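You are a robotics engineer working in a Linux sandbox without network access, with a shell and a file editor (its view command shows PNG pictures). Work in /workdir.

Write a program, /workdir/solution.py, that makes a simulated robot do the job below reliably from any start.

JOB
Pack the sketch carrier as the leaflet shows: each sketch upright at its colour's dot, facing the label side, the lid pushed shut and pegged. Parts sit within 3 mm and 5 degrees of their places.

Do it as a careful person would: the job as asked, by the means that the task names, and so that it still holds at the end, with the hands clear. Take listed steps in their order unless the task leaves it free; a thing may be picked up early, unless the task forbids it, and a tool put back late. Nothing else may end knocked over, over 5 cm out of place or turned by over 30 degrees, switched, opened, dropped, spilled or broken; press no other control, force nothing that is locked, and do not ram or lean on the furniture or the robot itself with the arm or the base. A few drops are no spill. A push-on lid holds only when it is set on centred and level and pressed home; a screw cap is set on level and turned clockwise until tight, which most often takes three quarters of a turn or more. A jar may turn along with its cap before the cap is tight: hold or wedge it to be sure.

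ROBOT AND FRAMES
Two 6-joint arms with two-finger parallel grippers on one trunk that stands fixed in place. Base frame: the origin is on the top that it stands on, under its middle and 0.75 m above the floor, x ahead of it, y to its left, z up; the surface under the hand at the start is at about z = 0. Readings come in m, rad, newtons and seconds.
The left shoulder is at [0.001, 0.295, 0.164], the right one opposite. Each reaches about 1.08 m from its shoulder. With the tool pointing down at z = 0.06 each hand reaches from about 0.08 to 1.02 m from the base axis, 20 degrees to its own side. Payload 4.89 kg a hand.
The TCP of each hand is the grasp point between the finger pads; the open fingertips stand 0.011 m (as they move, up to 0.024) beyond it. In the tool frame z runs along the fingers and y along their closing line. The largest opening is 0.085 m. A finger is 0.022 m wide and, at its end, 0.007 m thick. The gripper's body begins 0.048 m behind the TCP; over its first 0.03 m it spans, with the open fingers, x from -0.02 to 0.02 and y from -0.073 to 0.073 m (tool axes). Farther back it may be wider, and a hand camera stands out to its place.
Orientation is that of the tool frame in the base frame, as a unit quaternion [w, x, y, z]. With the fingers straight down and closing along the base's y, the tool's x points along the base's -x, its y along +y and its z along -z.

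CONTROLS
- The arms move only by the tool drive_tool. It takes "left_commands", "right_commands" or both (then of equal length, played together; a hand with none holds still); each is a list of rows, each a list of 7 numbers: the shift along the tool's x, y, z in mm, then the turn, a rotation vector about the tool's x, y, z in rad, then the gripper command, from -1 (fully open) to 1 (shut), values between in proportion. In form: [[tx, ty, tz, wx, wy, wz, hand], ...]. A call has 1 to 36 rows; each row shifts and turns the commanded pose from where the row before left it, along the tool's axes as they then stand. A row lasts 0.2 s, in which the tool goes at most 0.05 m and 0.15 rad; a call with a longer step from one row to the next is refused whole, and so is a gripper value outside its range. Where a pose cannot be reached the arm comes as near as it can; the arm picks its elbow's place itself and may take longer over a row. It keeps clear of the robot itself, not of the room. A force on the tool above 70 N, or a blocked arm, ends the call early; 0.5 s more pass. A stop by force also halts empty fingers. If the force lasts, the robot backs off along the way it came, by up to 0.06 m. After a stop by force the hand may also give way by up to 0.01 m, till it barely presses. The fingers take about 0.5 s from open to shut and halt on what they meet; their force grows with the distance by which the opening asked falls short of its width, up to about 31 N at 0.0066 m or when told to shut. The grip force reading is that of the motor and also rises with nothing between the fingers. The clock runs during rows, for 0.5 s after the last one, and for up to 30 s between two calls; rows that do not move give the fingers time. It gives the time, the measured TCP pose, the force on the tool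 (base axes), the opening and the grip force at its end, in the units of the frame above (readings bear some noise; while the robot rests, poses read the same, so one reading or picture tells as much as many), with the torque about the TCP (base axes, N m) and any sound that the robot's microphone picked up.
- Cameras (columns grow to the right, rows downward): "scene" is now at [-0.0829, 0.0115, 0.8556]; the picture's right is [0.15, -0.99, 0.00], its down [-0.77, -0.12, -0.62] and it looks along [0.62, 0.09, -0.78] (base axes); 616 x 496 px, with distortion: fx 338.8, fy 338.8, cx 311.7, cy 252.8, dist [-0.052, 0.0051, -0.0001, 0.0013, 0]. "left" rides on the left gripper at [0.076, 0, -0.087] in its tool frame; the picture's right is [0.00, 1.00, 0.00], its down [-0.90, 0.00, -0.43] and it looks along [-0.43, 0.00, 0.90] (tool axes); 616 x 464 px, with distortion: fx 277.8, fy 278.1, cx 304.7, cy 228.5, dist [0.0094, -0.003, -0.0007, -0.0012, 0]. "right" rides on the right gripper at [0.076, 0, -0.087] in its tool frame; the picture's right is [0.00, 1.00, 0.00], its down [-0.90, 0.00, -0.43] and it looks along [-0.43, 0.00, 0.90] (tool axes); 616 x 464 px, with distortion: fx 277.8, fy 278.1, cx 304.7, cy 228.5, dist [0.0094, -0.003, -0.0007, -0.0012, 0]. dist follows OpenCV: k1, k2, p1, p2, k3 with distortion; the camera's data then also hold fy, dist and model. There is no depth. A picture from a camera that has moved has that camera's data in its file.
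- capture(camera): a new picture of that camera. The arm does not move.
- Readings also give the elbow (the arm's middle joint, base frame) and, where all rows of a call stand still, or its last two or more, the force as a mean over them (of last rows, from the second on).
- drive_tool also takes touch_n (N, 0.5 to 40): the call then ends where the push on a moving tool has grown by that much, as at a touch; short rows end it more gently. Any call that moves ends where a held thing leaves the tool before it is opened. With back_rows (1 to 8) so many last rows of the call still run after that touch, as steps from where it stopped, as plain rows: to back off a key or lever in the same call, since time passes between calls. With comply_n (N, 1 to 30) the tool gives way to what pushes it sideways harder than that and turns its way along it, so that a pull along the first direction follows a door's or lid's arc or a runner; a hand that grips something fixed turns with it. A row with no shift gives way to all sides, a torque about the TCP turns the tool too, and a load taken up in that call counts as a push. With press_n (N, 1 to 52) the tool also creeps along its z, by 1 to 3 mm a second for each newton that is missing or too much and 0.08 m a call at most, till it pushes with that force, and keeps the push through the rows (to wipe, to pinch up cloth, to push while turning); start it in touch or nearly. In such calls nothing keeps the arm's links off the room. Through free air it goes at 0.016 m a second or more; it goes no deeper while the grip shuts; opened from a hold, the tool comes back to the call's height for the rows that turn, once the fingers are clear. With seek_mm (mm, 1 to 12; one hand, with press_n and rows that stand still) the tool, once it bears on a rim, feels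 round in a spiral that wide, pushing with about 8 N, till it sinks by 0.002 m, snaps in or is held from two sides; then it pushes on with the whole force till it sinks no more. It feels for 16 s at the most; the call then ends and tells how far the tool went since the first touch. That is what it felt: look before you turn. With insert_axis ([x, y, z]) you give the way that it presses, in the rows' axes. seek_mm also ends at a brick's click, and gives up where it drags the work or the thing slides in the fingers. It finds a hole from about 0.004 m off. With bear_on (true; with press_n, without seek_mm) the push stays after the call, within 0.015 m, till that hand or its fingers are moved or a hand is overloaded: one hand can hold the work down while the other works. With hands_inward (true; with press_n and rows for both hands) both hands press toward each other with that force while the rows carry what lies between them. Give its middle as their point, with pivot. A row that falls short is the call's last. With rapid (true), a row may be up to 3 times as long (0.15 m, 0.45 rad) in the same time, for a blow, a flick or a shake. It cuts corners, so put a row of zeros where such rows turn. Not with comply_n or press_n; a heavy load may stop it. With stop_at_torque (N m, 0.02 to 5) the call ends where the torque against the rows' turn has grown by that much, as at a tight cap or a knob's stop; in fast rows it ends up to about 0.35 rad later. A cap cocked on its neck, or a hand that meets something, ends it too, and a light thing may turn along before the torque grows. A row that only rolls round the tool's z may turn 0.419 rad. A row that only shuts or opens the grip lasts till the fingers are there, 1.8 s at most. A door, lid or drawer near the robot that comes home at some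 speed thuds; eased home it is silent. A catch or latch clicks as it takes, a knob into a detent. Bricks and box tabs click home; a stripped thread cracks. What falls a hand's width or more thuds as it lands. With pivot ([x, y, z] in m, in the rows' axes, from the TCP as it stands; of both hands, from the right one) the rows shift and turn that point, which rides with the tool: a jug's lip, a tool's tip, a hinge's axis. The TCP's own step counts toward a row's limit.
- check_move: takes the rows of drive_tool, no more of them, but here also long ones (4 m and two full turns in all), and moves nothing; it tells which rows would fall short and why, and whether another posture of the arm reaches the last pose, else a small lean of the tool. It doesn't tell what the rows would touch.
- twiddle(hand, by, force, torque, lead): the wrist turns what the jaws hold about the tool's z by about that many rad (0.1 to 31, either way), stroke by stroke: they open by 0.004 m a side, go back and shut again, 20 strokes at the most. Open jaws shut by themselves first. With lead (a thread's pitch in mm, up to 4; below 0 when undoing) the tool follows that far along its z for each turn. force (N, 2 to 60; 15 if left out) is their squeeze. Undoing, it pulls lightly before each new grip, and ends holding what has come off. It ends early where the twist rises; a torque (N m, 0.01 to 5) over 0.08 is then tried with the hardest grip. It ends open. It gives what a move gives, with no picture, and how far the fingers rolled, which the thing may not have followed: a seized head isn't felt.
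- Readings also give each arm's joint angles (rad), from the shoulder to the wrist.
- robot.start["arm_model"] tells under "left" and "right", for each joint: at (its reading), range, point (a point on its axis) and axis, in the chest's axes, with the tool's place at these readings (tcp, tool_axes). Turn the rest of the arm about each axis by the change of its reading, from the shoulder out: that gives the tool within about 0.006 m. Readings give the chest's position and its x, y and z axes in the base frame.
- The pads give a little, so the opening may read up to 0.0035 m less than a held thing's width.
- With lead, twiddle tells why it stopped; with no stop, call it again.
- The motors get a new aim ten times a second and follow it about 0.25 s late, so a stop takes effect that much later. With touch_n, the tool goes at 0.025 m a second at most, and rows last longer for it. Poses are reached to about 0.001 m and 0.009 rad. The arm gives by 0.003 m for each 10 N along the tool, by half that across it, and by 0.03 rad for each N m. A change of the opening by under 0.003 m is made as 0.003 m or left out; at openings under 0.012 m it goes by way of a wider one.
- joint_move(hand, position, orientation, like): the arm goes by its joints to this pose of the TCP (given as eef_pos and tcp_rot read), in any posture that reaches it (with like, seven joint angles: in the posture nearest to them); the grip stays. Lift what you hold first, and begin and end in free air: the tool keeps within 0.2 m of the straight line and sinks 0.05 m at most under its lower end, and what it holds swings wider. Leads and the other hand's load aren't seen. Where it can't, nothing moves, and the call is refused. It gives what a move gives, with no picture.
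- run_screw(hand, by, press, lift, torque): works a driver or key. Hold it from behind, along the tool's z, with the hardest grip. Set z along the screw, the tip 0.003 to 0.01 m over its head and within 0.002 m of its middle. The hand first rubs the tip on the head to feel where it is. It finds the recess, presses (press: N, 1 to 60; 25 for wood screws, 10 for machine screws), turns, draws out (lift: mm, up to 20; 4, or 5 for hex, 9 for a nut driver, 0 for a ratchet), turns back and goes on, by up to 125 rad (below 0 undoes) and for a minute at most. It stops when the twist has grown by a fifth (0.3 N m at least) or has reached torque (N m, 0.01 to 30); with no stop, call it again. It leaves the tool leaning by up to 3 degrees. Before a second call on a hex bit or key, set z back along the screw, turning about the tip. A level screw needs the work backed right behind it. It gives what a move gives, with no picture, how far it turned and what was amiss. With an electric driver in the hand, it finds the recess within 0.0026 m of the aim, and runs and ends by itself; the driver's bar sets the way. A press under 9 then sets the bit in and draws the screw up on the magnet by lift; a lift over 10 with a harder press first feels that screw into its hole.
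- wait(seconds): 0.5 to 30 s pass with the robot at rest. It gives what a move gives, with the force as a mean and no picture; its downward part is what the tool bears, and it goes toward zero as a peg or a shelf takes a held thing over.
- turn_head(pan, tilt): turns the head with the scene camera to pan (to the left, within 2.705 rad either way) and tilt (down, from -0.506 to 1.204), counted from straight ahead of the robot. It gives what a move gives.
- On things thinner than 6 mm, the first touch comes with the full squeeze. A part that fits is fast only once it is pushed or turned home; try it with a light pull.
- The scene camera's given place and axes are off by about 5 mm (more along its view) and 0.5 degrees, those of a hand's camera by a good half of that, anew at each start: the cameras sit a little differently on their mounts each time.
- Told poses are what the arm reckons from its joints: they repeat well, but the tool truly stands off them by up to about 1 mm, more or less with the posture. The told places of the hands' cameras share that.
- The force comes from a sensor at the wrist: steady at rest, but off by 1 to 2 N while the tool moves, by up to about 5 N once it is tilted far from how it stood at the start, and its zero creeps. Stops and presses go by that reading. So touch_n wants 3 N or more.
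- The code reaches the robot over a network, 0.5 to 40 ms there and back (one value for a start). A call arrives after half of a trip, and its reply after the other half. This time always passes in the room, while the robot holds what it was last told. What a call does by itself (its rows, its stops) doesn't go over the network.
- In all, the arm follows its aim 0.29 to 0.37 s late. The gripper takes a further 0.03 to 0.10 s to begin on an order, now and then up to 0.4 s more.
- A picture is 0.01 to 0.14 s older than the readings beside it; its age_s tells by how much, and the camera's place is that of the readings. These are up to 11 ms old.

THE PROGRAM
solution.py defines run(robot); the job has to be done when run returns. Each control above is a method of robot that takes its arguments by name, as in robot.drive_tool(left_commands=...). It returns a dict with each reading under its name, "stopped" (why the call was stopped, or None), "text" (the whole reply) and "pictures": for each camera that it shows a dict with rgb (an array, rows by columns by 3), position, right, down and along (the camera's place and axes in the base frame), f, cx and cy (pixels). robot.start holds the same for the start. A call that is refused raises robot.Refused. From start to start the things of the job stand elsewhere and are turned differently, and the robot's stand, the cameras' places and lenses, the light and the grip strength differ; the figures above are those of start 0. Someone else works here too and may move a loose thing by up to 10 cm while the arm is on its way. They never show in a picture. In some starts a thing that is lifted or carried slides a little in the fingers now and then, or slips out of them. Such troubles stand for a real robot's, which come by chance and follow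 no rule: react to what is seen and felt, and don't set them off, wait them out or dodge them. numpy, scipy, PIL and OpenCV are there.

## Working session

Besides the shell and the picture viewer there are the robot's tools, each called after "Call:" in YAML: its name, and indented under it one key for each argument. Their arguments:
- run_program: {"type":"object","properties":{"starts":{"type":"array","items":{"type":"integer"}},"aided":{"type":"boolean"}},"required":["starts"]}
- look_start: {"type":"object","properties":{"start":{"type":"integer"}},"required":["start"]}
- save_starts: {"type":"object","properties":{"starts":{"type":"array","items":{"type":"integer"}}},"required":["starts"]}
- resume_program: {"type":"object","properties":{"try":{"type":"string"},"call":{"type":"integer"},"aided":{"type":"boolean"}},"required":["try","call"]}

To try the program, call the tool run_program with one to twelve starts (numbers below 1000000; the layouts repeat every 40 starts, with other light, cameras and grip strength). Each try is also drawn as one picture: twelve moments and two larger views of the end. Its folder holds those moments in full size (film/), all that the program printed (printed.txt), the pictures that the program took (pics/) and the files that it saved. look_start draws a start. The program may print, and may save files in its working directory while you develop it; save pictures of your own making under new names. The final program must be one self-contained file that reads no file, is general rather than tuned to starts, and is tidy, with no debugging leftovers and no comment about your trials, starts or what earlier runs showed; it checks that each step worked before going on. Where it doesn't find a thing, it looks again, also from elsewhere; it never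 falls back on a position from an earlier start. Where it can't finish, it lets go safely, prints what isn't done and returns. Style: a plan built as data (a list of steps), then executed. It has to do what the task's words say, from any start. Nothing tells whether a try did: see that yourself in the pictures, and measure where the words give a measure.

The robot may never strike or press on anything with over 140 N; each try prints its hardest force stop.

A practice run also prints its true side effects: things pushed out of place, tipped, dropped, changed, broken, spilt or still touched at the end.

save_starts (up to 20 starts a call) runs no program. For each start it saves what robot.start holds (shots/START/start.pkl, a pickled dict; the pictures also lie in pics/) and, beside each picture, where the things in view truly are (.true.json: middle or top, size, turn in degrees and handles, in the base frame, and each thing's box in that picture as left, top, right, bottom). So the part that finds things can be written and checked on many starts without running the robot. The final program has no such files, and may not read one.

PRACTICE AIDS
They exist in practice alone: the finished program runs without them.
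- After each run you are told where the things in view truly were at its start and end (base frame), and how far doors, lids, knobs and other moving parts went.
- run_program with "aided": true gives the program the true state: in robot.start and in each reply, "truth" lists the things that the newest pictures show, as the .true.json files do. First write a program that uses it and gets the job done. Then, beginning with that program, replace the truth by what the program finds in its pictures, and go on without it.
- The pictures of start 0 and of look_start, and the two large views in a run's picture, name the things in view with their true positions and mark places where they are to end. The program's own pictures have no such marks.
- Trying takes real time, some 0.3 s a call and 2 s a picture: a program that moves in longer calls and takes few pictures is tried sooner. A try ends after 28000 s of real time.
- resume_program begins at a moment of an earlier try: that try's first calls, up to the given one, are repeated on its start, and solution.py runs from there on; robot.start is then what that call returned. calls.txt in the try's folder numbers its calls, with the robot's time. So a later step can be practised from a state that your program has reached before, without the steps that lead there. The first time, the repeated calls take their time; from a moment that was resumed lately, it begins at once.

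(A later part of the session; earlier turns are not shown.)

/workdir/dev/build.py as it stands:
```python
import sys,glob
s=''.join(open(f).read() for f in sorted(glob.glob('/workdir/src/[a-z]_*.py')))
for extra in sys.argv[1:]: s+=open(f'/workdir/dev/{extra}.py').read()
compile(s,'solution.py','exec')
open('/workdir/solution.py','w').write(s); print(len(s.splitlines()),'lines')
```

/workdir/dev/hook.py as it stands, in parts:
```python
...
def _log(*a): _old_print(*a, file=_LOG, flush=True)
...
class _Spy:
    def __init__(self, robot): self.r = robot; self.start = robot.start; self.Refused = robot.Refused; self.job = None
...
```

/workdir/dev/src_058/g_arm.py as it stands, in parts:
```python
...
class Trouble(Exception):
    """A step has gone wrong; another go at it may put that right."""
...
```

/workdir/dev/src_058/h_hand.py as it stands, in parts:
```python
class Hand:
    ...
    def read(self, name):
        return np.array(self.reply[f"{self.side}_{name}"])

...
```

Call:
run_program:
  starts: [58,109,110,111,112,113,114,115,116,117]

```text
start 58: the program ran to its end; ended at 403 s after 310 calls; force stops 0; side effects: none; picture: runs/059_start58/film.png
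truly, at the start (base frame, m): pink sea sketch middle [0.611, -0.17, 0.056], turned 90.0 degrees; yellow sea sketch middle [0.501, 0.405, 0.056], turned 90.0 degrees; blue sea sketch middle [0.501, -0.17, 0.056], turned 90.0 degrees; green sea sketch middle [0.611, 0.405, 0.056], turned 90.0 degrees; orange sea sketch middle [0.721, -0.17, 0.056], turned 90.0 degrees; purple sea sketch middle [0.721, 0.405, 0.056], turned 90.0 degrees; sliding lid middle [0.644, 0.237, 0.023], turned -90.0 degrees; locking peg middle [0.779, -0.096, 0.016], turned 64.0 degrees; sketch carrier leaflet middle [0.287, 0.108, 0.133], turned 82.0 degrees; sketch carrier middle [0.565, 0.056, 0.065], turned 90.0 degrees; sketch carrier work board middle [0.6, 0.1, 0.015], turned 90.0 degrees
truly, at the end (base frame, m): pink sea sketch middle [0.621, 0.043, 0.062], turned 91.0 degrees; yellow sea sketch middle [0.601, 0.043, 0.062], turned 91.0 degrees; blue sea sketch middle [0.581, 0.042, 0.062], turned 91.0 degrees; green sea sketch middle [0.561, 0.042, 0.062], turned 91.0 degrees; orange sea sketch middle [0.541, 0.043, 0.062], turned 91.0 degrees; purple sea sketch middle [0.521, 0.042, 0.062], turned 91.0 degrees; sliding lid middle [0.571, 0.052, 0.122], turned 91.0 degrees; locking peg middle [0.57, 0.115, 0.113], turned 63.0 degrees; sketch carrier leaflet middle [0.287, 0.108, 0.133], turned 82.0 degrees
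slide the lid shut: the left hand cannot reach there
The carrier is packed, shut and pegged.

start 109: the program ran to its end; ended at 384 s after 296 calls; force stops 0; side effects: none; picture: runs/059_start109/film.png
truly, at the start (base frame, m): pink sea sketch middle [0.611, -0.27, 0.056], turned 90.0 degrees; yellow sea sketch middle [0.501, 0.305, 0.056], turned 90.0 degrees; blue sea sketch middle [0.501, -0.27, 0.056], turned 90.0 degrees; green sea sketch middle [0.611, 0.305, 0.056], turned 90.0 degrees; orange sea sketch middle [0.721, -0.27, 0.056], turned 90.0 degrees; purple sea sketch middle [0.721, 0.305, 0.056], turned 90.0 degrees; sliding lid middle [0.688, 0.136, 0.023], turned 90.0 degrees; locking peg middle [0.684, -0.196, 0.027], turned -48.0 degrees; sketch carrier leaflet middle [0.315, -0.021, 0.133], turned 89.0 degrees; sketch carrier middle [0.565, -0.044, 0.065], turned 90.0 degrees; sketch carrier work board middle [0.6, 0.0, 0.015], turned 90.0 degrees
truly, at the end (base frame, m): pink sea sketch middle [0.617, -0.057, 0.062], turned 91.0 degrees; yellow sea sketch middle [0.598, -0.057, 0.062], turned 91.0 degrees; blue sea sketch middle [0.577, -0.057, 0.062], turned 91.0 degrees; green sea sketch middle [0.557, -0.058, 0.062], turned 91.0 degrees; orange sea sketch middle [0.538, -0.059, 0.062], turned 91.0 degrees; purple sea sketch middle [0.517, -0.059, 0.062], turned 91.0 degrees; sliding lid middle [0.567, -0.048, 0.122], turned 91.0 degrees; locking peg middle [0.567, 0.015, 0.113], turned -48.0 degrees; sketch carrier leaflet middle [0.315, -0.021, 0.133], turned 89.0 degrees
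The carrier is packed, shut and pegged.

start 110: the program ran to its end; ended at 415 s after 322 calls; force stops 0; side effects: none; picture: runs/059_start110/film.png
truly, at the start (base frame, m): pink sea sketch middle [0.561, -0.17, 0.056], turned 90.0 degrees; yellow sea sketch middle [0.451, 0.405, 0.056], turned 90.0 degrees; blue sea sketch middle [0.451, -0.17, 0.056], turned 90.0 degrees; green sea sketch middle [0.561, 0.405, 0.056], turned 90.0 degrees; orange sea sketch middle [0.671, -0.17, 0.056], turned 90.0 degrees; purple sea sketch middle [0.671, 0.405, 0.056], turned 90.0 degrees; sliding lid middle [0.638, 0.236, 0.023], turned 90.0 degrees; locking peg middle [0.622, -0.065, 0.027], turned 5.0 degrees; sketch carrier middle [0.515, 0.056, 0.065], turned 90.0 degrees; sketch carrier work board middle [0.55, 0.1, 0.015], turned 90.0 degrees; sketch carrier leaflet middle [0.239, -0.007, 0.133], turned 84.0 degrees
truly, at the end (base frame, m): pink sea sketch middle [0.57, 0.045, 0.062], turned 91.0 degrees; yellow sea sketch middle [0.55, 0.045, 0.062], turned 91.0 degrees; blue sea sketch middle [0.53, 0.044, 0.062], turned 91.0 degrees; green sea sketch middle [0.51, 0.044, 0.062], turned 91.0 degrees; orange sea sketch middle [0.49, 0.044, 0.062], turned 91.0 degrees; purple sea sketch middle [0.47, 0.043, 0.062], turned 91.0 degrees; sliding lid middle [0.521, 0.054, 0.122], turned 91.0 degrees
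pack the pink sketch: it slipped out of the right hand
The carrier is packed, shut and pegged.

start 111: the program ran to its end; ended at 385 s after 296 calls; force stops 0; side effects: none; picture: runs/059_start111/film.png
truly, at the start (base frame, m): pink sea sketch middle [0.561, -0.27, 0.056], turned 90.0 degrees; yellow sea sketch middle [0.451, 0.305, 0.056], turned 90.0 degrees; blue sea sketch middle [0.451, -0.27, 0.056], turned 90.0 degrees; green sea sketch middle [0.561, 0.305, 0.056], turned 90.0 degrees; orange sea sketch middle [0.671, -0.27, 0.056], turned 90.0 degrees; purple sea sketch middle [0.671, 0.305, 0.056], turned 90.0 degrees; sliding lid middle [0.588, 0.129, 0.023], turned -1.0 degrees; locking peg middle [0.702, -0.174, 0.027], turned -3.0 degrees; sketch carrier middle [0.515, -0.044, 0.065], turned 90.0 degrees; sketch carrier work board middle [0.55, 0.0, 0.015], turned 90.0 degrees; sketch carrier leaflet middle [0.215, -0.021, 0.133], turned 103.0 degrees
truly, at the end (base frame, m): pink sea sketch middle [0.571, -0.053, 0.062], turned 92.0 degrees; yellow sea sketch middle [0.551, -0.052, 0.062], turned 92.0 degrees; blue sea sketch middle [0.531, -0.054, 0.062], turned 92.0 degrees; green sea sketch middle [0.511, -0.054, 0.062], turned 92.0 degrees; orange sea sketch middle [0.491, -0.055, 0.062], turned 92.0 degrees; purple sea sketch middle [0.471, -0.056, 0.062], turned 92.0 degrees; sliding lid middle [0.521, -0.045, 0.122], turned 92.0 degrees; locking peg middle [0.519, 0.019, 0.113], turned -5.0 degrees
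The carrier is packed, shut and pegged.

start 112: the program ran to its end; ended at 390 s after 296 calls; force stops 0; side effects: none; picture: runs/059_start112/film.png
truly, at the start (base frame, m): pink sea sketch middle [0.611, -0.32, 0.056], turned 90.0 degrees; yellow sea sketch middle [0.501, 0.255, 0.056], turned 90.0 degrees; blue sea sketch middle [0.501, -0.32, 0.056], turned 90.0 degrees; green sea sketch middle [0.611, 0.255, 0.056], turned 90.0 degrees; orange sea sketch middle [0.721, -0.32, 0.056], turned 90.0 degrees; purple sea sketch middle [0.721, 0.255, 0.056], turned 90.0 degrees; sliding lid middle [0.688, 0.086, 0.023], turned 90.0 degrees; locking peg middle [0.667, -0.151, 0.027], turned 157.0 degrees; sketch carrier middle [0.565, -0.094, 0.065], turned 90.0 degrees; sketch carrier leaflet middle [0.292, -0.079, 0.133], turned 88.0 degrees; sketch carrier work board middle [0.6, -0.05, 0.015], turned 90.0 degrees
truly, at the end (base frame, m): pink sea sketch middle [0.621, -0.105, 0.062], turned 92.0 degrees; yellow sea sketch middle [0.601, -0.105, 0.062], turned 92.0 degrees; blue sea sketch middle [0.581, -0.106, 0.062], turned 91.0 degrees; green sea sketch middle [0.561, -0.107, 0.062], turned 92.0 degrees; orange sea sketch middle [0.541, -0.106, 0.062], turned 92.0 degrees; purple sea sketch middle [0.522, -0.108, 0.062], turned 92.0 degrees; sliding lid middle [0.571, -0.097, 0.122], turned 91.0 degrees; locking peg middle [0.569, -0.034, 0.113], turned -115.0 degrees; sketch carrier leaflet middle [0.292, -0.079, 0.133], turned 88.0 degrees
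The carrier is packed, shut and pegged.

start 113: the program ran to its end; ended at 378 s after 296 calls; force stops 0; side effects: none; picture: runs/059_start113/film.png
truly, at the start (base frame, m): pink sea sketch middle [0.661, -0.27, 0.056], turned 90.0 degrees; yellow sea sketch middle [0.551, 0.305, 0.056], turned 90.0 degrees; blue sea sketch middle [0.551, -0.27, 0.056], turned 90.0 degrees; green sea sketch middle [0.661, 0.305, 0.056], turned 90.0 degrees; orange sea sketch middle [0.771, -0.27, 0.056], turned 90.0 degrees; purple sea sketch middle [0.771, 0.305, 0.056], turned 90.0 degrees; sliding lid middle [0.738, 0.136, 0.023], turned 90.0 degrees; locking peg middle [0.69, -0.163, 0.027], turned -23.0 degrees; sketch carrier leaflet middle [0.348, 0.009, 0.133], turned 98.0 degrees; sketch carrier middle [0.615, -0.044, 0.065], turned 90.0 degrees; sketch carrier work board middle [0.65, 0.0, 0.015], turned 90.0 degrees
truly, at the end (base frame, m): pink sea sketch middle [0.67, -0.056, 0.062], turned 92.0 degrees; yellow sea sketch middle [0.65, -0.056, 0.062], turned 92.0 degrees; blue sea sketch middle [0.631, -0.057, 0.062], turned 92.0 degrees; green sea sketch middle [0.611, -0.057, 0.062], turned 92.0 degrees; orange sea sketch middle [0.59, -0.057, 0.062], turned 92.0 degrees; purple sea sketch middle [0.571, -0.058, 0.062], turned 92.0 degrees; sliding lid middle [0.621, -0.047, 0.122], turned 92.0 degrees; sketch carrier leaflet middle [0.348, 0.009, 0.133], turned 98.0 degrees
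The carrier is packed, shut and pegged.

start 114: the program ran to its end; ended at 395 s after 312 calls; force stops 0; side effects: none; picture: runs/059_start114/film.png
truly, at the start (base frame, m): pink sea sketch middle [0.611, -0.32, 0.056], turned 90.0 degrees; yellow sea sketch middle [0.501, 0.255, 0.056], turned 90.0 degrees; blue sea sketch middle [0.501, -0.32, 0.056], turned 90.0 degrees; green sea sketch middle [0.611, 0.255, 0.056], turned 90.0 degrees; orange sea sketch middle [0.721, -0.32, 0.056], turned 90.0 degrees; purple sea sketch middle [0.721, 0.255, 0.056], turned 90.0 degrees; sliding lid middle [0.688, 0.086, 0.023], turned 90.0 degrees; locking peg middle [0.716, -0.194, 0.027], turned 142.0 degrees; sketch carrier middle [0.565, -0.094, 0.065], turned 90.0 degrees; sketch carrier leaflet middle [0.295, -0.116, 0.133], turned 97.0 degrees; sketch carrier work board middle [0.6, -0.05, 0.015], turned 90.0 degrees
truly, at the end (base frame, m): pink sea sketch middle [0.622, -0.105, 0.062], turned 91.0 degrees; yellow sea sketch middle [0.602, -0.105, 0.062], turned 91.0 degrees; blue sea sketch middle [0.581, -0.105, 0.062], turned 91.0 degrees; green sea sketch middle [0.562, -0.106, 0.062], turned 91.0 degrees; orange sea sketch middle [0.541, -0.107, 0.062], turned 91.0 degrees; purple sea sketch middle [0.522, -0.108, 0.062], turned 91.0 degrees; sliding lid middle [0.572, -0.096, 0.122], turned 91.0 degrees; locking peg middle [0.571, -0.034, 0.113], turned 97.0 degrees; sketch carrier leaflet middle [0.295, -0.116, 0.133], turned 97.0 degrees
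The carrier is packed, shut and pegged.

start 115: the program ran to its end; ended at 377 s after 296 calls; force stops 0; side effects: none; picture: runs/059_start115/film.png
truly, at the start (base frame, m): pink sea sketch middle [0.561, -0.32, 0.056], turned 90.0 degrees; yellow sea sketch middle [0.451, 0.255, 0.056], turned 90.0 degrees; blue sea sketch middle [0.451, -0.32, 0.056], turned 90.0 degrees; green sea sketch middle [0.561, 0.255, 0.056], turned 90.0 degrees; orange sea sketch middle [0.671, -0.32, 0.056], turned 90.0 degrees; purple sea sketch middle [0.671, 0.255, 0.056], turned 90.0 degrees; sliding lid middle [0.653, 0.09, 0.023], turned 106.0 degrees; locking peg middle [0.577, -0.231, 0.027], turned -25.0 degrees; sketch carrier middle [0.515, -0.094, 0.065], turned 90.0 degrees; sketch carrier work board middle [0.55, -0.05, 0.015], turned 90.0 degrees; sketch carrier leaflet middle [0.232, -0.026, 0.133], turned 97.0 degrees
truly, at the end (base frame, m): pink sea sketch middle [0.571, -0.106, 0.062], turned 91.0 degrees; yellow sea sketch middle [0.551, -0.107, 0.062], turned 91.0 degrees; blue sea sketch middle [0.531, -0.108, 0.062], turned 91.0 degrees; green sea sketch middle [0.511, -0.107, 0.062], turned 91.0 degrees; orange sea sketch middle [0.491, -0.107, 0.062], turned 91.0 degrees; purple sea sketch middle [0.471, -0.108, 0.062], turned 91.0 degrees; sliding lid middle [0.521, -0.098, 0.122], turned 91.0 degrees; locking peg middle [0.52, -0.034, 0.113], turned -26.0 degrees; sketch carrier middle [0.521, -0.101, 0.065], turned 91.0 degrees; sketch carrier leaflet middle [0.232, -0.026, 0.133], turned 97.0 degrees
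The carrier is packed, shut and pegged.

start 116: the program ran to its end; ended at 389 s after 296 calls; force stops 0; side effects: none; picture: runs/059_start116/film.png
truly, at the start (base frame, m): pink sea sketch middle [0.611, -0.22, 0.056], turned 90.0 degrees; yellow sea sketch middle [0.501, 0.355, 0.056], turned 90.0 degrees; blue sea sketch middle [0.501, -0.22, 0.056], turned 90.0 degrees; green sea sketch middle [0.611, 0.355, 0.056], turned 90.0 degrees; orange sea sketch middle [0.721, -0.22, 0.056], turned 90.0 degrees; purple sea sketch middle [0.721, 0.355, 0.056], turned 90.0 degrees; sliding lid middle [0.688, 0.186, 0.023], turned 90.0 degrees; locking peg middle [0.758, -0.039, 0.027], turned -77.0 degrees; sketch carrier middle [0.565, 0.006, 0.065], turned 90.0 degrees; sketch carrier leaflet middle [0.297, 0.005, 0.133], turned 84.0 degrees; sketch carrier work board middle [0.6, 0.05, 0.015], turned 90.0 degrees
truly, at the end (base frame, m): pink sea sketch middle [0.622, -0.008, 0.062], turned 92.0 degrees; yellow sea sketch middle [0.601, -0.007, 0.062], turned 92.0 degrees; blue sea sketch middle [0.581, -0.009, 0.062], turned 92.0 degrees; green sea sketch middle [0.561, -0.01, 0.062], turned 92.0 degrees; orange sea sketch middle [0.541, -0.009, 0.062], turned 92.0 degrees; purple sea sketch middle [0.522, -0.011, 0.062], turned 92.0 degrees; sliding lid middle [0.571, 0.0, 0.122], turned 92.0 degrees; locking peg middle [0.569, 0.063, 0.113], turned -77.0 degrees
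The carrier is packed, shut and pegged.

start 117: the program ran to its end; ended at 392 s after 299 calls; force stops 0; side effects: none; picture: runs/059_start117/film.png
truly, at the start (base frame, m): pink sea sketch middle [0.561, -0.27, 0.056], turned 90.0 degrees; yellow sea sketch middle [0.451, 0.305, 0.056], turned 90.0 degrees; blue sea sketch middle [0.451, -0.27, 0.056], turned 90.0 degrees; green sea sketch middle [0.561, 0.305, 0.056], turned 90.0 degrees; orange sea sketch middle [0.671, -0.27, 0.056], turned 90.0 degrees; purple sea sketch middle [0.671, 0.305, 0.056], turned 90.0 degrees; sliding lid middle [0.638, 0.136, 0.023], turned 90.0 degrees; locking peg middle [0.689, -0.156, 0.027], turned 15.0 degrees; sketch carrier middle [0.515, -0.044, 0.065], turned 90.0 degrees; sketch carrier work board middle [0.55, 0.0, 0.015], turned 90.0 degrees; sketch carrier leaflet middle [0.225, -0.021, 0.133], turned 99.0 degrees
truly, at the end (base frame, m): pink sea sketch middle [0.572, -0.055, 0.062], turned 92.0 degrees; yellow sea sketch middle [0.552, -0.057, 0.062], turned 92.0 degrees; blue sea sketch middle [0.532, -0.057, 0.062], turned 92.0 degrees; green sea sketch middle [0.512, -0.057, 0.062], turned 92.0 degrees; orange sea sketch middle [0.492, -0.059, 0.062], turned 92.0 degrees; purple sea sketch middle [0.472, -0.059, 0.062], turned 92.0 degrees; sliding lid middle [0.522, -0.048, 0.122], turned 92.0 degrees; locking peg middle [0.52, 0.015, 0.113], turned 15.0 degrees
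The carrier is packed, shut and pegged.
```

```bash
cd /workdir; cp solution.py dev/final_059.py; ls runs/059_start110/pics | tail -4; python3 - <<'E'
from PIL import Image
import glob
ims=[Image.open(sorted(glob.glob(f'runs/059_start{s}/pics/*.png'))[-1]).convert('RGB') for s in (110,113,58,115)]
m=Image.new('RGB',(616*2,464*2))
for i,im in enumerate(ims): m.paste(im,(616*(i%2),464*(i//2)))
m.save('dev/m.png')
E
tail -90 runs/059_start58/calls.txt | awk '{printf "%s:%s:%s ", $1,$2,$4}' | cut -c1-2500
```

```text
344_right.json
344_right.png
357_right.json
357_right.png
221:274.8:drive_tool 222:274.8:check_move 223:276.8:drive_tool 224:276.8:capture 225:277.0:check_move 226:277.0:check_move 227:277.1:check_move 228:281.3:drive_tool 229:281.3:capture 230:281.4:check_move 231:281.4:check_move 232:285.7:drive_tool 233:285.7:check_move 234:290.3:drive_tool 235:290.4:capture 236:290.5:check_move 237:292.5:drive_tool 238:292.5:capture 239:292.8:check_move 240:292.9:check_move 241:292.9:check_move 242:299.9:drive_tool 243:299.9:capture 244:301.2:drive_tool 245:303.0:drive_tool 246:304.8:drive_tool 247:307.0:drive_tool 248:307.1:check_move 249:313.3:drive_tool 250:313.4:check_move 251:317.4:drive_tool 252:319.4:drive_tool 253:319.4:check_move 254:320.6:drive_tool 255:320.6:capture 256:321.7:drive_tool 257:325.0:drive_tool 258:326.0:drive_tool 259:328.8:drive_tool 260:333.6:drive_tool 261:335.0:drive_tool 262:336.4:drive_tool 263:338.7:drive_tool 264:340.1:drive_tool 265:341.3:drive_tool 266:341.3:check_move 267:341.4:check_move 268:345.2:drive_tool 269:345.2:check_move 270:347.0:drive_tool 271:347.0:capture 272:347.2:check_move 273:347.2:check_move 274:351.4:drive_tool 275:351.5:check_move 276:351.5:check_move 277:358.6:drive_tool 278:358.6:capture 279:359.1:check_move 280:359.1:check_move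 281:361.5:drive_tool 282:361.5:capture 283:361.9:check_move 284:361.9:check_move 285:366.3:drive_tool 286:366.3:capture 287:371.7:check_move 288:371.7:check_move 289:376.3:drive_tool 290:376.4:capture 291:377.4:drive_tool 292:379.0:drive_tool 293:380.6:drive_tool 294:382.8:drive_tool 295:382.8:check_move 296:385.6:drive_tool 297:385.6:capture 298:385.7:check_move 299:385.8:check_move 300:386.6:drive_tool 301:387.8:drive_tool 302:392.1:drive_tool 303:393.6:drive_tool 304:394.9:drive_tool 305:394.9:check_move 306:396.1:drive_tool 307:396.1:capture 308:396.2:check_move 309:396.3:check_move 310:402.9:drive_tool 
```

View /workdir/dev/m.png

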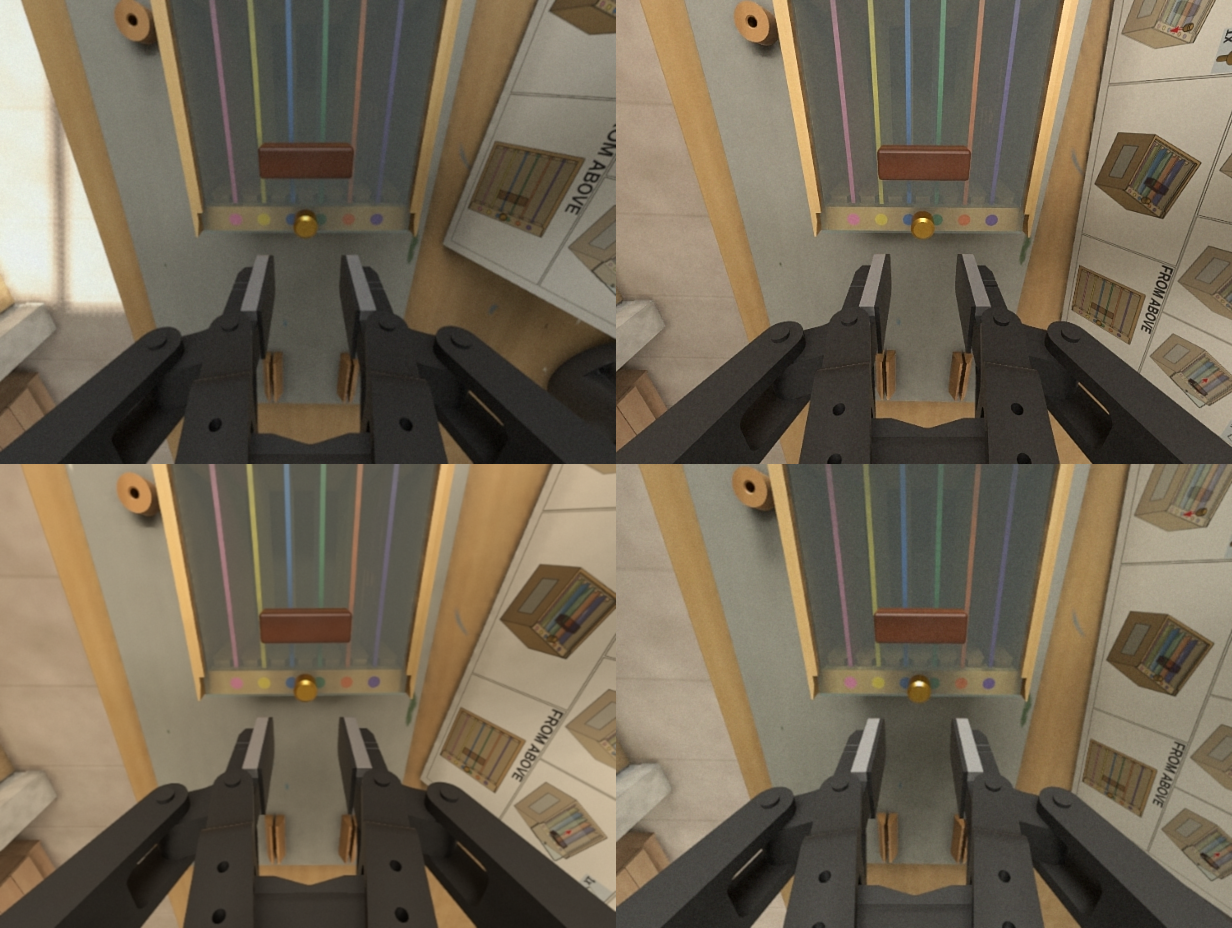

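```bash
cd /workdir; cat >> dev/hook.py <<'E'
_oi = Trouble.__init__
def _ti(self, *a):
    Exception.__init__(self, *a)
    if "reach" in str(a):
        f = sys._getframe(1); h = f.f_locals.get("self")
        _log("      TROUBLE", a, "/".join(x.name for x in traceback.extract_stack()[-7:-1]), np.round(h.read("joint angles"), 2).tolist() if isinstance(h, Hand) else "", h.arm.limits.round(2).tolist() if isinstance(h, Hand) else "")
Trouble.__init__ = _ti
E
python3 dev/build.py hook
```

```text
2232 lines
```

Call:
run_program:
  starts: [58,118,119,120,121,122,123,124,125,126,127,128]

```text
start 58: the program ran to its end; ended at 422 s after 324 calls; force stops 0; side effects: none; picture: runs/060_start58/film.png
truly, at the start (base frame, m): pink sea sketch middle [0.611, -0.17, 0.056], turned 90.0 degrees; yellow sea sketch middle [0.501, 0.405, 0.056], turned 90.0 degrees; blue sea sketch middle [0.501, -0.17, 0.056], turned 90.0 degrees; green sea sketch middle [0.611, 0.405, 0.056], turned 90.0 degrees; orange sea sketch middle [0.721, -0.17, 0.056], turned 90.0 degrees; purple sea sketch middle [0.721, 0.405, 0.056], turned 90.0 degrees; sliding lid middle [0.644, 0.237, 0.023], turned -90.0 degrees; locking peg middle [0.779, -0.096, 0.016], turned 64.0 degrees; sketch carrier leaflet middle [0.287, 0.108, 0.133], turned 82.0 degrees; sketch carrier middle [0.565, 0.056, 0.065], turned 90.0 degrees; sketch carrier work board middle [0.6, 0.1, 0.015], turned 90.0 degrees
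truly, at the end (base frame, m): pink sea sketch middle [0.621, 0.043, 0.062], turned 91.0 degrees; yellow sea sketch middle [0.6, 0.042, 0.062], turned 91.0 degrees; blue sea sketch middle [0.58, 0.042, 0.062], turned 91.0 degrees; green sea sketch middle [0.56, 0.043, 0.062], turned 91.0 degrees; orange sea sketch middle [0.54, 0.041, 0.062], turned 91.0 degrees; purple sea sketch middle [0.52, 0.041, 0.062], turned 91.0 degrees; sliding lid middle [0.571, 0.051, 0.122], turned 91.0 degrees; locking peg middle [0.57, 0.114, 0.113], turned 64.0 degrees; sketch carrier leaflet middle [0.287, 0.108, 0.133], turned 82.0 degrees
slide the lid shut: the left hand cannot reach there
slide the lid shut: the left hand cannot reach there
The carrier is packed, shut and pegged.

start 118: the program ran to its end; ended at 397 s after 295 calls; force stops 0; side effects: none; picture: runs/060_start118/film.png
truly, at the start (base frame, m): pink sea sketch middle [0.511, -0.22, 0.056], turned 90.0 degrees; yellow sea sketch middle [0.401, 0.355, 0.056], turned 90.0 degrees; blue sea sketch middle [0.401, -0.22, 0.056], turned 90.0 degrees; green sea sketch middle [0.511, 0.355, 0.056], turned 90.0 degrees; orange sea sketch middle [0.621, -0.22, 0.056], turned 90.0 degrees; purple sea sketch middle [0.621, 0.355, 0.056], turned 90.0 degrees; sliding lid middle [0.562, 0.187, 0.023], turned 78.0 degrees; locking peg middle [0.568, -0.073, 0.027], turned -104.0 degrees; sketch carrier middle [0.465, 0.006, 0.065], turned 90.0 degrees; sketch carrier work board middle [0.5, 0.05, 0.015], turned 90.0 degrees
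truly, at the end (base frame, m): pink sea sketch middle [0.524, -0.007, 0.062], turned 92.0 degrees; yellow sea sketch middle [0.504, -0.006, 0.062], turned 92.0 degrees; blue sea sketch middle [0.484, -0.008, 0.062], turned 92.0 degrees; green sea sketch middle [0.464, -0.008, 0.062], turned 92.0 degrees; orange sea sketch middle [0.444, -0.009, 0.062], turned 92.0 degrees; purple sea sketch middle [0.425, -0.009, 0.062], turned 92.0 degrees; sliding lid middle [0.474, 0.002, 0.122], turned 92.0 degrees
The carrier is packed, shut and pegged.

start 119: the program ran to its end; ended at 383 s after 299 calls; force stops 0; side effects: none; picture: runs/060_start119/film.png
truly, at the start (base frame, m): pink sea sketch middle [0.511, -0.22, 0.056], turned 90.0 degrees; yellow sea sketch middle [0.401, 0.355, 0.056], turned 90.0 degrees; blue sea sketch middle [0.401, -0.22, 0.056], turned 90.0 degrees; green sea sketch middle [0.511, 0.355, 0.056], turned 90.0 degrees; orange sea sketch middle [0.621, -0.22, 0.056], turned 90.0 degrees; purple sea sketch middle [0.621, 0.355, 0.056], turned 90.0 degrees; sliding lid middle [0.541, 0.182, 0.023], turned 6.0 degrees; locking peg middle [0.655, -0.044, 0.027], turned 148.0 degrees; sketch carrier middle [0.465, 0.006, 0.065], turned 90.0 degrees; sketch carrier work board middle [0.5, 0.05, 0.015], turned 90.0 degrees
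truly, at the end (base frame, m): pink sea sketch middle [0.523, -0.009, 0.062], turned 91.0 degrees; yellow sea sketch middle [0.503, -0.009, 0.062], turned 91.0 degrees; blue sea sketch middle [0.483, -0.009, 0.062], turned 91.0 degrees; green sea sketch middle [0.463, -0.01, 0.062], turned 91.0 degrees; orange sea sketch middle [0.443, -0.011, 0.062], turned 91.0 degrees; purple sea sketch middle [0.423, -0.011, 0.062], turned 91.0 degrees; sliding lid middle [0.473, 0.0, 0.122], turned 91.0 degrees
The carrier is packed, shut and pegged.

start 120: the program ran to its end; ended at 378 s after 296 calls; force stops 0; side effects: none; picture: runs/060_start120/film.png
truly, at the start (base frame, m): pink sea sketch middle [0.561, -0.22, 0.056], turned 90.0 degrees; yellow sea sketch middle [0.451, 0.355, 0.056], turned 90.0 degrees; blue sea sketch middle [0.451, -0.22, 0.056], turned 90.0 degrees; green sea sketch middle [0.561, 0.355, 0.056], turned 90.0 degrees; orange sea sketch middle [0.671, -0.22, 0.056], turned 90.0 degrees; purple sea sketch middle [0.671, 0.355, 0.056], turned 90.0 degrees; sliding lid middle [0.638, 0.186, 0.023], turned 90.0 degrees; locking peg middle [0.62, -0.08, 0.027], turned 16.0 degrees; sketch carrier middle [0.515, 0.006, 0.065], turned 90.0 degrees; sketch carrier work board middle [0.55, 0.05, 0.015], turned 90.0 degrees; sketch carrier leaflet middle [0.232, -0.02, 0.133], turned 101.0 degrees
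truly, at the end (base frame, m): pink sea sketch middle [0.57, -0.005, 0.062], turned 92.0 degrees; yellow sea sketch middle [0.55, -0.006, 0.062], turned 92.0 degrees; blue sea sketch middle [0.531, -0.007, 0.062], turned 92.0 degrees; green sea sketch middle [0.51, -0.008, 0.062], turned 92.0 degrees; orange sea sketch middle [0.49, -0.007, 0.062], turned 92.0 degrees; purple sea sketch middle [0.47, -0.009, 0.062], turned 92.0 degrees; sliding lid middle [0.52, 0.002, 0.122], turned 92.0 degrees; locking peg middle [0.518, 0.065, 0.113], turned 105.0 degrees
The carrier is packed, shut and pegged.

start 121: the program ran to its end; ended at 389 s after 296 calls; force stops 0; side effects: none; picture: runs/060_start121/film.png
truly, at the start (base frame, m): pink sea sketch middle [0.611, -0.17, 0.056], turned 90.0 degrees; yellow sea sketch middle [0.501, 0.405, 0.056], turned 90.0 degrees; blue sea sketch middle [0.501, -0.17, 0.056], turned 90.0 degrees; green sea sketch middle [0.611, 0.405, 0.056], turned 90.0 degrees; orange sea sketch middle [0.721, -0.17, 0.056], turned 90.0 degrees; purple sea sketch middle [0.721, 0.405, 0.056], turned 90.0 degrees; sliding lid middle [0.657, 0.242, 0.023], turned 12.0 degrees; locking peg middle [0.662, -0.047, 0.027], turned -44.0 degrees; sketch carrier middle [0.565, 0.056, 0.065], turned 90.0 degrees; sketch carrier work board middle [0.6, 0.1, 0.015], turned 90.0 degrees; sketch carrier leaflet middle [0.319, 0.183, 0.133], turned 91.0 degrees
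truly, at the end (base frame, m): pink sea sketch middle [0.622, 0.045, 0.062], turned 91.0 degrees; yellow sea sketch middle [0.602, 0.044, 0.062], turned 91.0 degrees; blue sea sketch middle [0.583, 0.044, 0.062], turned 91.0 degrees; green sea sketch middle [0.562, 0.044, 0.062], turned 91.0 degrees; orange sea sketch middle [0.542, 0.044, 0.062], turned 91.0 degrees; purple sea sketch middle [0.522, 0.042, 0.062], turned 91.0 degrees; sliding lid middle [0.572, 0.053, 0.122], turned 91.0 degrees; locking peg middle [0.571, 0.115, 0.113], turned 93.0 degrees; sketch carrier leaflet middle [0.319, 0.183, 0.133], turned 91.0 degrees
The carrier is packed, shut and pegged.

start 122: the program ran to its end; ended at 398 s after 304 calls; force stops 0; side effects: none; picture: runs/060_start122/film.png
truly, at the start (base frame, m): pink sea sketch middle [0.511, -0.22, 0.056], turned 90.0 degrees; yellow sea sketch middle [0.401, 0.355, 0.056], turned 90.0 degrees; blue sea sketch middle [0.401, -0.22, 0.056], turned 90.0 degrees; green sea sketch middle [0.511, 0.355, 0.056], turned 90.0 degrees; orange sea sketch middle [0.621, -0.22, 0.056], turned 90.0 degrees; purple sea sketch middle [0.621, 0.355, 0.056], turned 90.0 degrees; sliding lid middle [0.588, 0.186, 0.023], turned 90.0 degrees; locking peg middle [0.589, -0.125, 0.027], turned 112.0 degrees; sketch carrier middle [0.465, 0.006, 0.065], turned 90.0 degrees; sketch carrier work board middle [0.5, 0.05, 0.015], turned 90.0 degrees; sketch carrier leaflet middle [0.189, 0.066, 0.133], turned 84.0 degrees
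truly, at the end (base frame, m): pink sea sketch middle [0.518, -0.007, 0.062], turned 91.0 degrees; yellow sea sketch middle [0.498, -0.007, 0.062], turned 91.0 degrees; blue sea sketch middle [0.479, -0.006, 0.062], turned 91.0 degrees; green sea sketch middle [0.458, -0.006, 0.062], turned 91.0 degrees; orange sea sketch middle [0.438, -0.007, 0.062], turned 91.0 degrees; purple sea sketch middle [0.418, -0.007, 0.062], turned 91.0 degrees; sliding lid middle [0.468, 0.003, 0.122], turned 91.0 degrees; locking peg middle [0.468, 0.066, 0.113], turned 59.0 degrees; sketch carrier leaflet middle [0.19, 0.066, 0.133], turned 83.0 degrees
The carrier is packed, shut and pegged.

start 123: the program ran to its end; ended at 386 s after 296 calls; force stops 0; side effects: none; picture: runs/060_start123/film.png
truly, at the start (base frame, m): pink sea sketch middle [0.561, -0.22, 0.056], turned 90.0 degrees; yellow sea sketch middle [0.451, 0.355, 0.056], turned 90.0 degrees; blue sea sketch middle [0.451, -0.22, 0.056], turned 90.0 degrees; green sea sketch middle [0.561, 0.355, 0.056], turned 90.0 degrees; orange sea sketch middle [0.671, -0.22, 0.056], turned 90.0 degrees; purple sea sketch middle [0.671, 0.355, 0.056], turned 90.0 degrees; sliding lid middle [0.638, 0.186, 0.023], turned 90.0 degrees; locking peg middle [0.653, -0.124, 0.027], turned 125.0 degrees; sketch carrier middle [0.515, 0.006, 0.065], turned 90.0 degrees; sketch carrier work board middle [0.55, 0.05, 0.015], turned 90.0 degrees; sketch carrier leaflet middle [0.245, -0.01, 0.133], turned 94.0 degrees
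truly, at the end (base frame, m): pink sea sketch middle [0.574, -0.005, 0.062], turned 91.0 degrees; yellow sea sketch middle [0.554, -0.006, 0.062], turned 91.0 degrees; blue sea sketch middle [0.534, -0.006, 0.062], turned 91.0 degrees; green sea sketch middle [0.514, -0.006, 0.062], turned 91.0 degrees; orange sea sketch middle [0.493, -0.008, 0.062], turned 91.0 degrees; purple sea sketch middle [0.474, -0.008, 0.062], turned 91.0 degrees; sliding lid middle [0.524, 0.003, 0.122], turned 91.0 degrees; locking peg middle [0.523, 0.066, 0.113], turned 125.0 degrees
The carrier is packed, shut and pegged.

start 124: the program ran to its end; ended at 406 s after 317 calls; force stops 0; side effects: none; picture: runs/060_start124/film.png
truly, at the start (base frame, m): pink sea sketch middle [0.561, -0.22, 0.056], turned 90.0 degrees; yellow sea sketch middle [0.451, 0.355, 0.056], turned 90.0 degrees; blue sea sketch middle [0.451, -0.22, 0.056], turned 90.0 degrees; green sea sketch middle [0.561, 0.355, 0.056], turned 90.0 degrees; orange sea sketch middle [0.671, -0.22, 0.056], turned 90.0 degrees; purple sea sketch middle [0.671, 0.355, 0.056], turned 90.0 degrees; sliding lid middle [0.638, 0.186, 0.023], turned 90.0 degrees; locking peg middle [0.621, -0.153, 0.027], turned 161.0 degrees; sketch carrier middle [0.515, 0.006, 0.065], turned 90.0 degrees; sketch carrier work board middle [0.55, 0.05, 0.015], turned 90.0 degrees
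truly, at the end (base frame, m): pink sea sketch middle [0.575, -0.006, 0.062], turned 92.0 degrees; yellow sea sketch middle [0.555, -0.007, 0.062], turned 92.0 degrees; blue sea sketch middle [0.535, -0.007, 0.062], turned 92.0 degrees; green sea sketch middle [0.516, -0.007, 0.062], turned 92.0 degrees; orange sea sketch middle [0.495, -0.009, 0.062], turned 92.0 degrees; purple sea sketch middle [0.475, -0.009, 0.062], turned 92.0 degrees; sliding lid middle [0.525, 0.002, 0.122], turned 92.0 degrees; locking peg middle [0.523, 0.065, 0.113], turned 161.0 degrees; sketch carrier leaflet middle [0.229, -0.04, 0.133], turned 84.0 degrees
pack the purple sketch: it slipped out of the left hand
The carrier is packed, shut and pegged.

start 125: the program ran to its end; ended at 411 s after 320 calls; force stops 0; side effects: none; picture: runs/060_start125/film.png
truly, at the start (base frame, m): pink sea sketch middle [0.561, -0.22, 0.056], turned 90.0 degrees; yellow sea sketch middle [0.451, 0.355, 0.056], turned 90.0 degrees; blue sea sketch middle [0.451, -0.22, 0.056], turned 90.0 degrees; green sea sketch middle [0.561, 0.355, 0.056], turned 90.0 degrees; orange sea sketch middle [0.671, -0.22, 0.056], turned 90.0 degrees; purple sea sketch middle [0.671, 0.355, 0.056], turned 90.0 degrees; sliding lid middle [0.638, 0.186, 0.023], turned 90.0 degrees; locking peg middle [0.627, -0.118, 0.027], turned 137.0 degrees; sketch carrier middle [0.515, 0.006, 0.065], turned 90.0 degrees; sketch carrier work board middle [0.55, 0.05, 0.015], turned 90.0 degrees; sketch carrier leaflet middle [0.225, -0.001, 0.133], turned 96.0 degrees
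truly, at the end (base frame, m): pink sea sketch middle [0.568, -0.005, 0.062], turned 91.0 degrees; yellow sea sketch middle [0.548, -0.006, 0.062], turned 91.0 degrees; blue sea sketch middle [0.529, -0.007, 0.062], turned 91.0 degrees; green sea sketch middle [0.509, -0.008, 0.062], turned 91.0 degrees; orange sea sketch middle [0.488, -0.009, 0.062], turned 91.0 degrees; purple sea sketch middle [0.469, -0.009, 0.062], turned 91.0 degrees; sliding lid middle [0.519, 0.002, 0.122], turned 91.0 degrees; locking peg middle [0.518, 0.065, 0.113], turned 99.0 degrees
pack the pink sketch: it slipped out of the right hand
The carrier is packed, shut and pegged.

start 126: the program ran to its end; ended at 386 s after 296 calls; force stops 0; side effects: none; picture: runs/060_start126/film.png
truly, at the start (base frame, m): pink sea sketch middle [0.561, -0.22, 0.056], turned 90.0 degrees; yellow sea sketch middle [0.451, 0.355, 0.056], turned 90.0 degrees; blue sea sketch middle [0.451, -0.22, 0.056], turned 90.0 degrees; green sea sketch middle [0.561, 0.355, 0.056], turned 90.0 degrees; orange sea sketch middle [0.671, -0.22, 0.056], turned 90.0 degrees; purple sea sketch middle [0.671, 0.355, 0.056], turned 90.0 degrees; sliding lid middle [0.673, 0.2, 0.023], turned 2.0 degrees; locking peg middle [0.618, -0.034, 0.027], turned -103.0 degrees; sketch carrier middle [0.515, 0.006, 0.065], turned 90.0 degrees; sketch carrier work board middle [0.55, 0.05, 0.015], turned 90.0 degrees; sketch carrier leaflet middle [0.216, 0.048, 0.133], turned 85.0 degrees
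truly, at the end (base frame, m): pink sea sketch middle [0.572, -0.006, 0.062], turned 91.0 degrees; yellow sea sketch middle [0.552, -0.006, 0.062], turned 91.0 degrees; blue sea sketch middle [0.532, -0.007, 0.062], turned 91.0 degrees; green sea sketch middle [0.512, -0.008, 0.062], turned 91.0 degrees; orange sea sketch middle [0.492, -0.007, 0.062], turned 91.0 degrees; purple sea sketch middle [0.472, -0.008, 0.062], turned 91.0 degrees; sliding lid middle [0.522, 0.002, 0.122], turned 91.0 degrees; locking peg middle [0.521, 0.066, 0.113], turned -11.0 degrees; sketch carrier leaflet middle [0.216, 0.048, 0.133], turned 85.0 degrees
The carrier is packed, shut and pegged.

start 127: the program ran to its end; ended at 422 s after 319 calls; force stops 0; side effects: none; picture: runs/060_start127/film.png
truly, at the start (base frame, m): pink sea sketch middle [0.511, -0.22, 0.056], turned 90.0 degrees; yellow sea sketch middle [0.401, 0.355, 0.056], turned 90.0 degrees; blue sea sketch middle [0.401, -0.22, 0.056], turned 90.0 degrees; green sea sketch middle [0.511, 0.355, 0.056], turned 90.0 degrees; orange sea sketch middle [0.621, -0.22, 0.056], turned 90.0 degrees; purple sea sketch middle [0.621, 0.355, 0.056], turned 90.0 degrees; sliding lid middle [0.588, 0.186, 0.023], turned 90.0 degrees; locking peg middle [0.634, -0.13, 0.027], turned 83.0 degrees; sketch carrier middle [0.465, 0.006, 0.065], turned 90.0 degrees; sketch carrier work board middle [0.5, 0.05, 0.015], turned 90.0 degrees; sketch carrier leaflet middle [0.178, 0.081, 0.133], turned 91.0 degrees
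truly, at the end (base frame, m): pink sea sketch middle [0.525, -0.005, 0.062], turned 92.0 degrees; yellow sea sketch middle [0.505, -0.005, 0.062], turned 92.0 degrees; blue sea sketch middle [0.485, -0.006, 0.062], turned 92.0 degrees; green sea sketch middle [0.465, -0.007, 0.062], turned 92.0 degrees; orange sea sketch middle [0.445, -0.007, 0.062], turned 92.0 degrees; purple sea sketch middle [0.425, -0.008, 0.062], turned 92.0 degrees; sliding lid middle [0.475, 0.003, 0.122], turned 92.0 degrees; locking peg middle [0.474, 0.067, 0.113], turned 83.0 degrees; sketch carrier leaflet middle [0.201, 0.086, 0.133], turned 85.0 degrees
slide the lid shut: the fingers missed it
The carrier is packed, shut and pegged.

start 128: the program ran to its end; ended at 460 s after 358 calls; force stops 0; side effects: none; picture: runs/060_start128/film.png
truly, at the start (base frame, m): pink sea sketch middle [0.511, -0.32, 0.056], turned 90.0 degrees; yellow sea sketch middle [0.401, 0.255, 0.056], turned 90.0 degrees; blue sea sketch middle [0.401, -0.32, 0.056], turned 90.0 degrees; green sea sketch middle [0.511, 0.255, 0.056], turned 90.0 degrees; orange sea sketch middle [0.621, -0.32, 0.056], turned 90.0 degrees; purple sea sketch middle [0.621, 0.255, 0.056], turned 90.0 degrees; sliding lid middle [0.588, 0.086, 0.023], turned 90.0 degrees; locking peg middle [0.67, -0.159, 0.016], turned -56.0 degrees; sketch carrier middle [0.465, -0.094, 0.065], turned 90.0 degrees; sketch carrier work board middle [0.5, -0.05, 0.015], turned 90.0 degrees; sketch carrier leaflet middle [0.186, -0.064, 0.133], turned 88.0 degrees
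truly, at the end (base frame, m): pink sea sketch middle [0.524, -0.105, 0.062], turned 92.0 degrees; yellow sea sketch middle [0.504, -0.104, 0.062], turned 92.0 degrees; blue sea sketch middle [0.484, -0.107, 0.062], turned 92.0 degrees; green sea sketch middle [0.464, -0.106, 0.062], turned 92.0 degrees; orange sea sketch middle [0.444, -0.107, 0.062], turned 92.0 degrees; purple sea sketch middle [0.424, -0.108, 0.062], turned 93.0 degrees; sliding lid middle [0.474, -0.097, 0.122], turned 92.0 degrees; locking peg middle [0.472, -0.034, 0.113], turned -58.0 degrees; sketch carrier middle [0.474, -0.1, 0.065], turned 92.0 degrees; sketch carrier leaflet middle [0.207, -0.056, 0.133], turned 92.0 degrees
slide the lid shut: the fingers missed it
slide the lid shut: the fingers missed it
slide the lid shut: it isn't shut
The carrier is packed, shut and pegged.
```

```bash
cd /workdir; grep "TROUBLE" runs/060_*/log.txt | cut -c1-400
```

```text
runs/060_start58/log.txt:      TROUBLE ('the left hand cannot reach there',) shut_lid/take_lid/take/reach_for/_move/move [0.13, 0.35, 0.0, 1.64, 2.0, 1.57, -2.99] [[-2.97, 2.97], [-1.66, 1.95], [0.03, 2.86], [-1.15, 4.76], [-2.97, 2.97], [-3.05, 3.05]]
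runs/060_start58/log.txt:      TROUBLE ('the left hand cannot reach there',) shut_lid/take_lid/take/reach_for/_move/move [0.13, 0.35, 0.0, 1.64, 2.0, 1.57, -2.98] [[-2.97, 2.97], [-1.66, 1.95], [0.03, 2.86], [-1.15, 4.76], [-2.97, 2.97], [-3.05, 3.05]]
```

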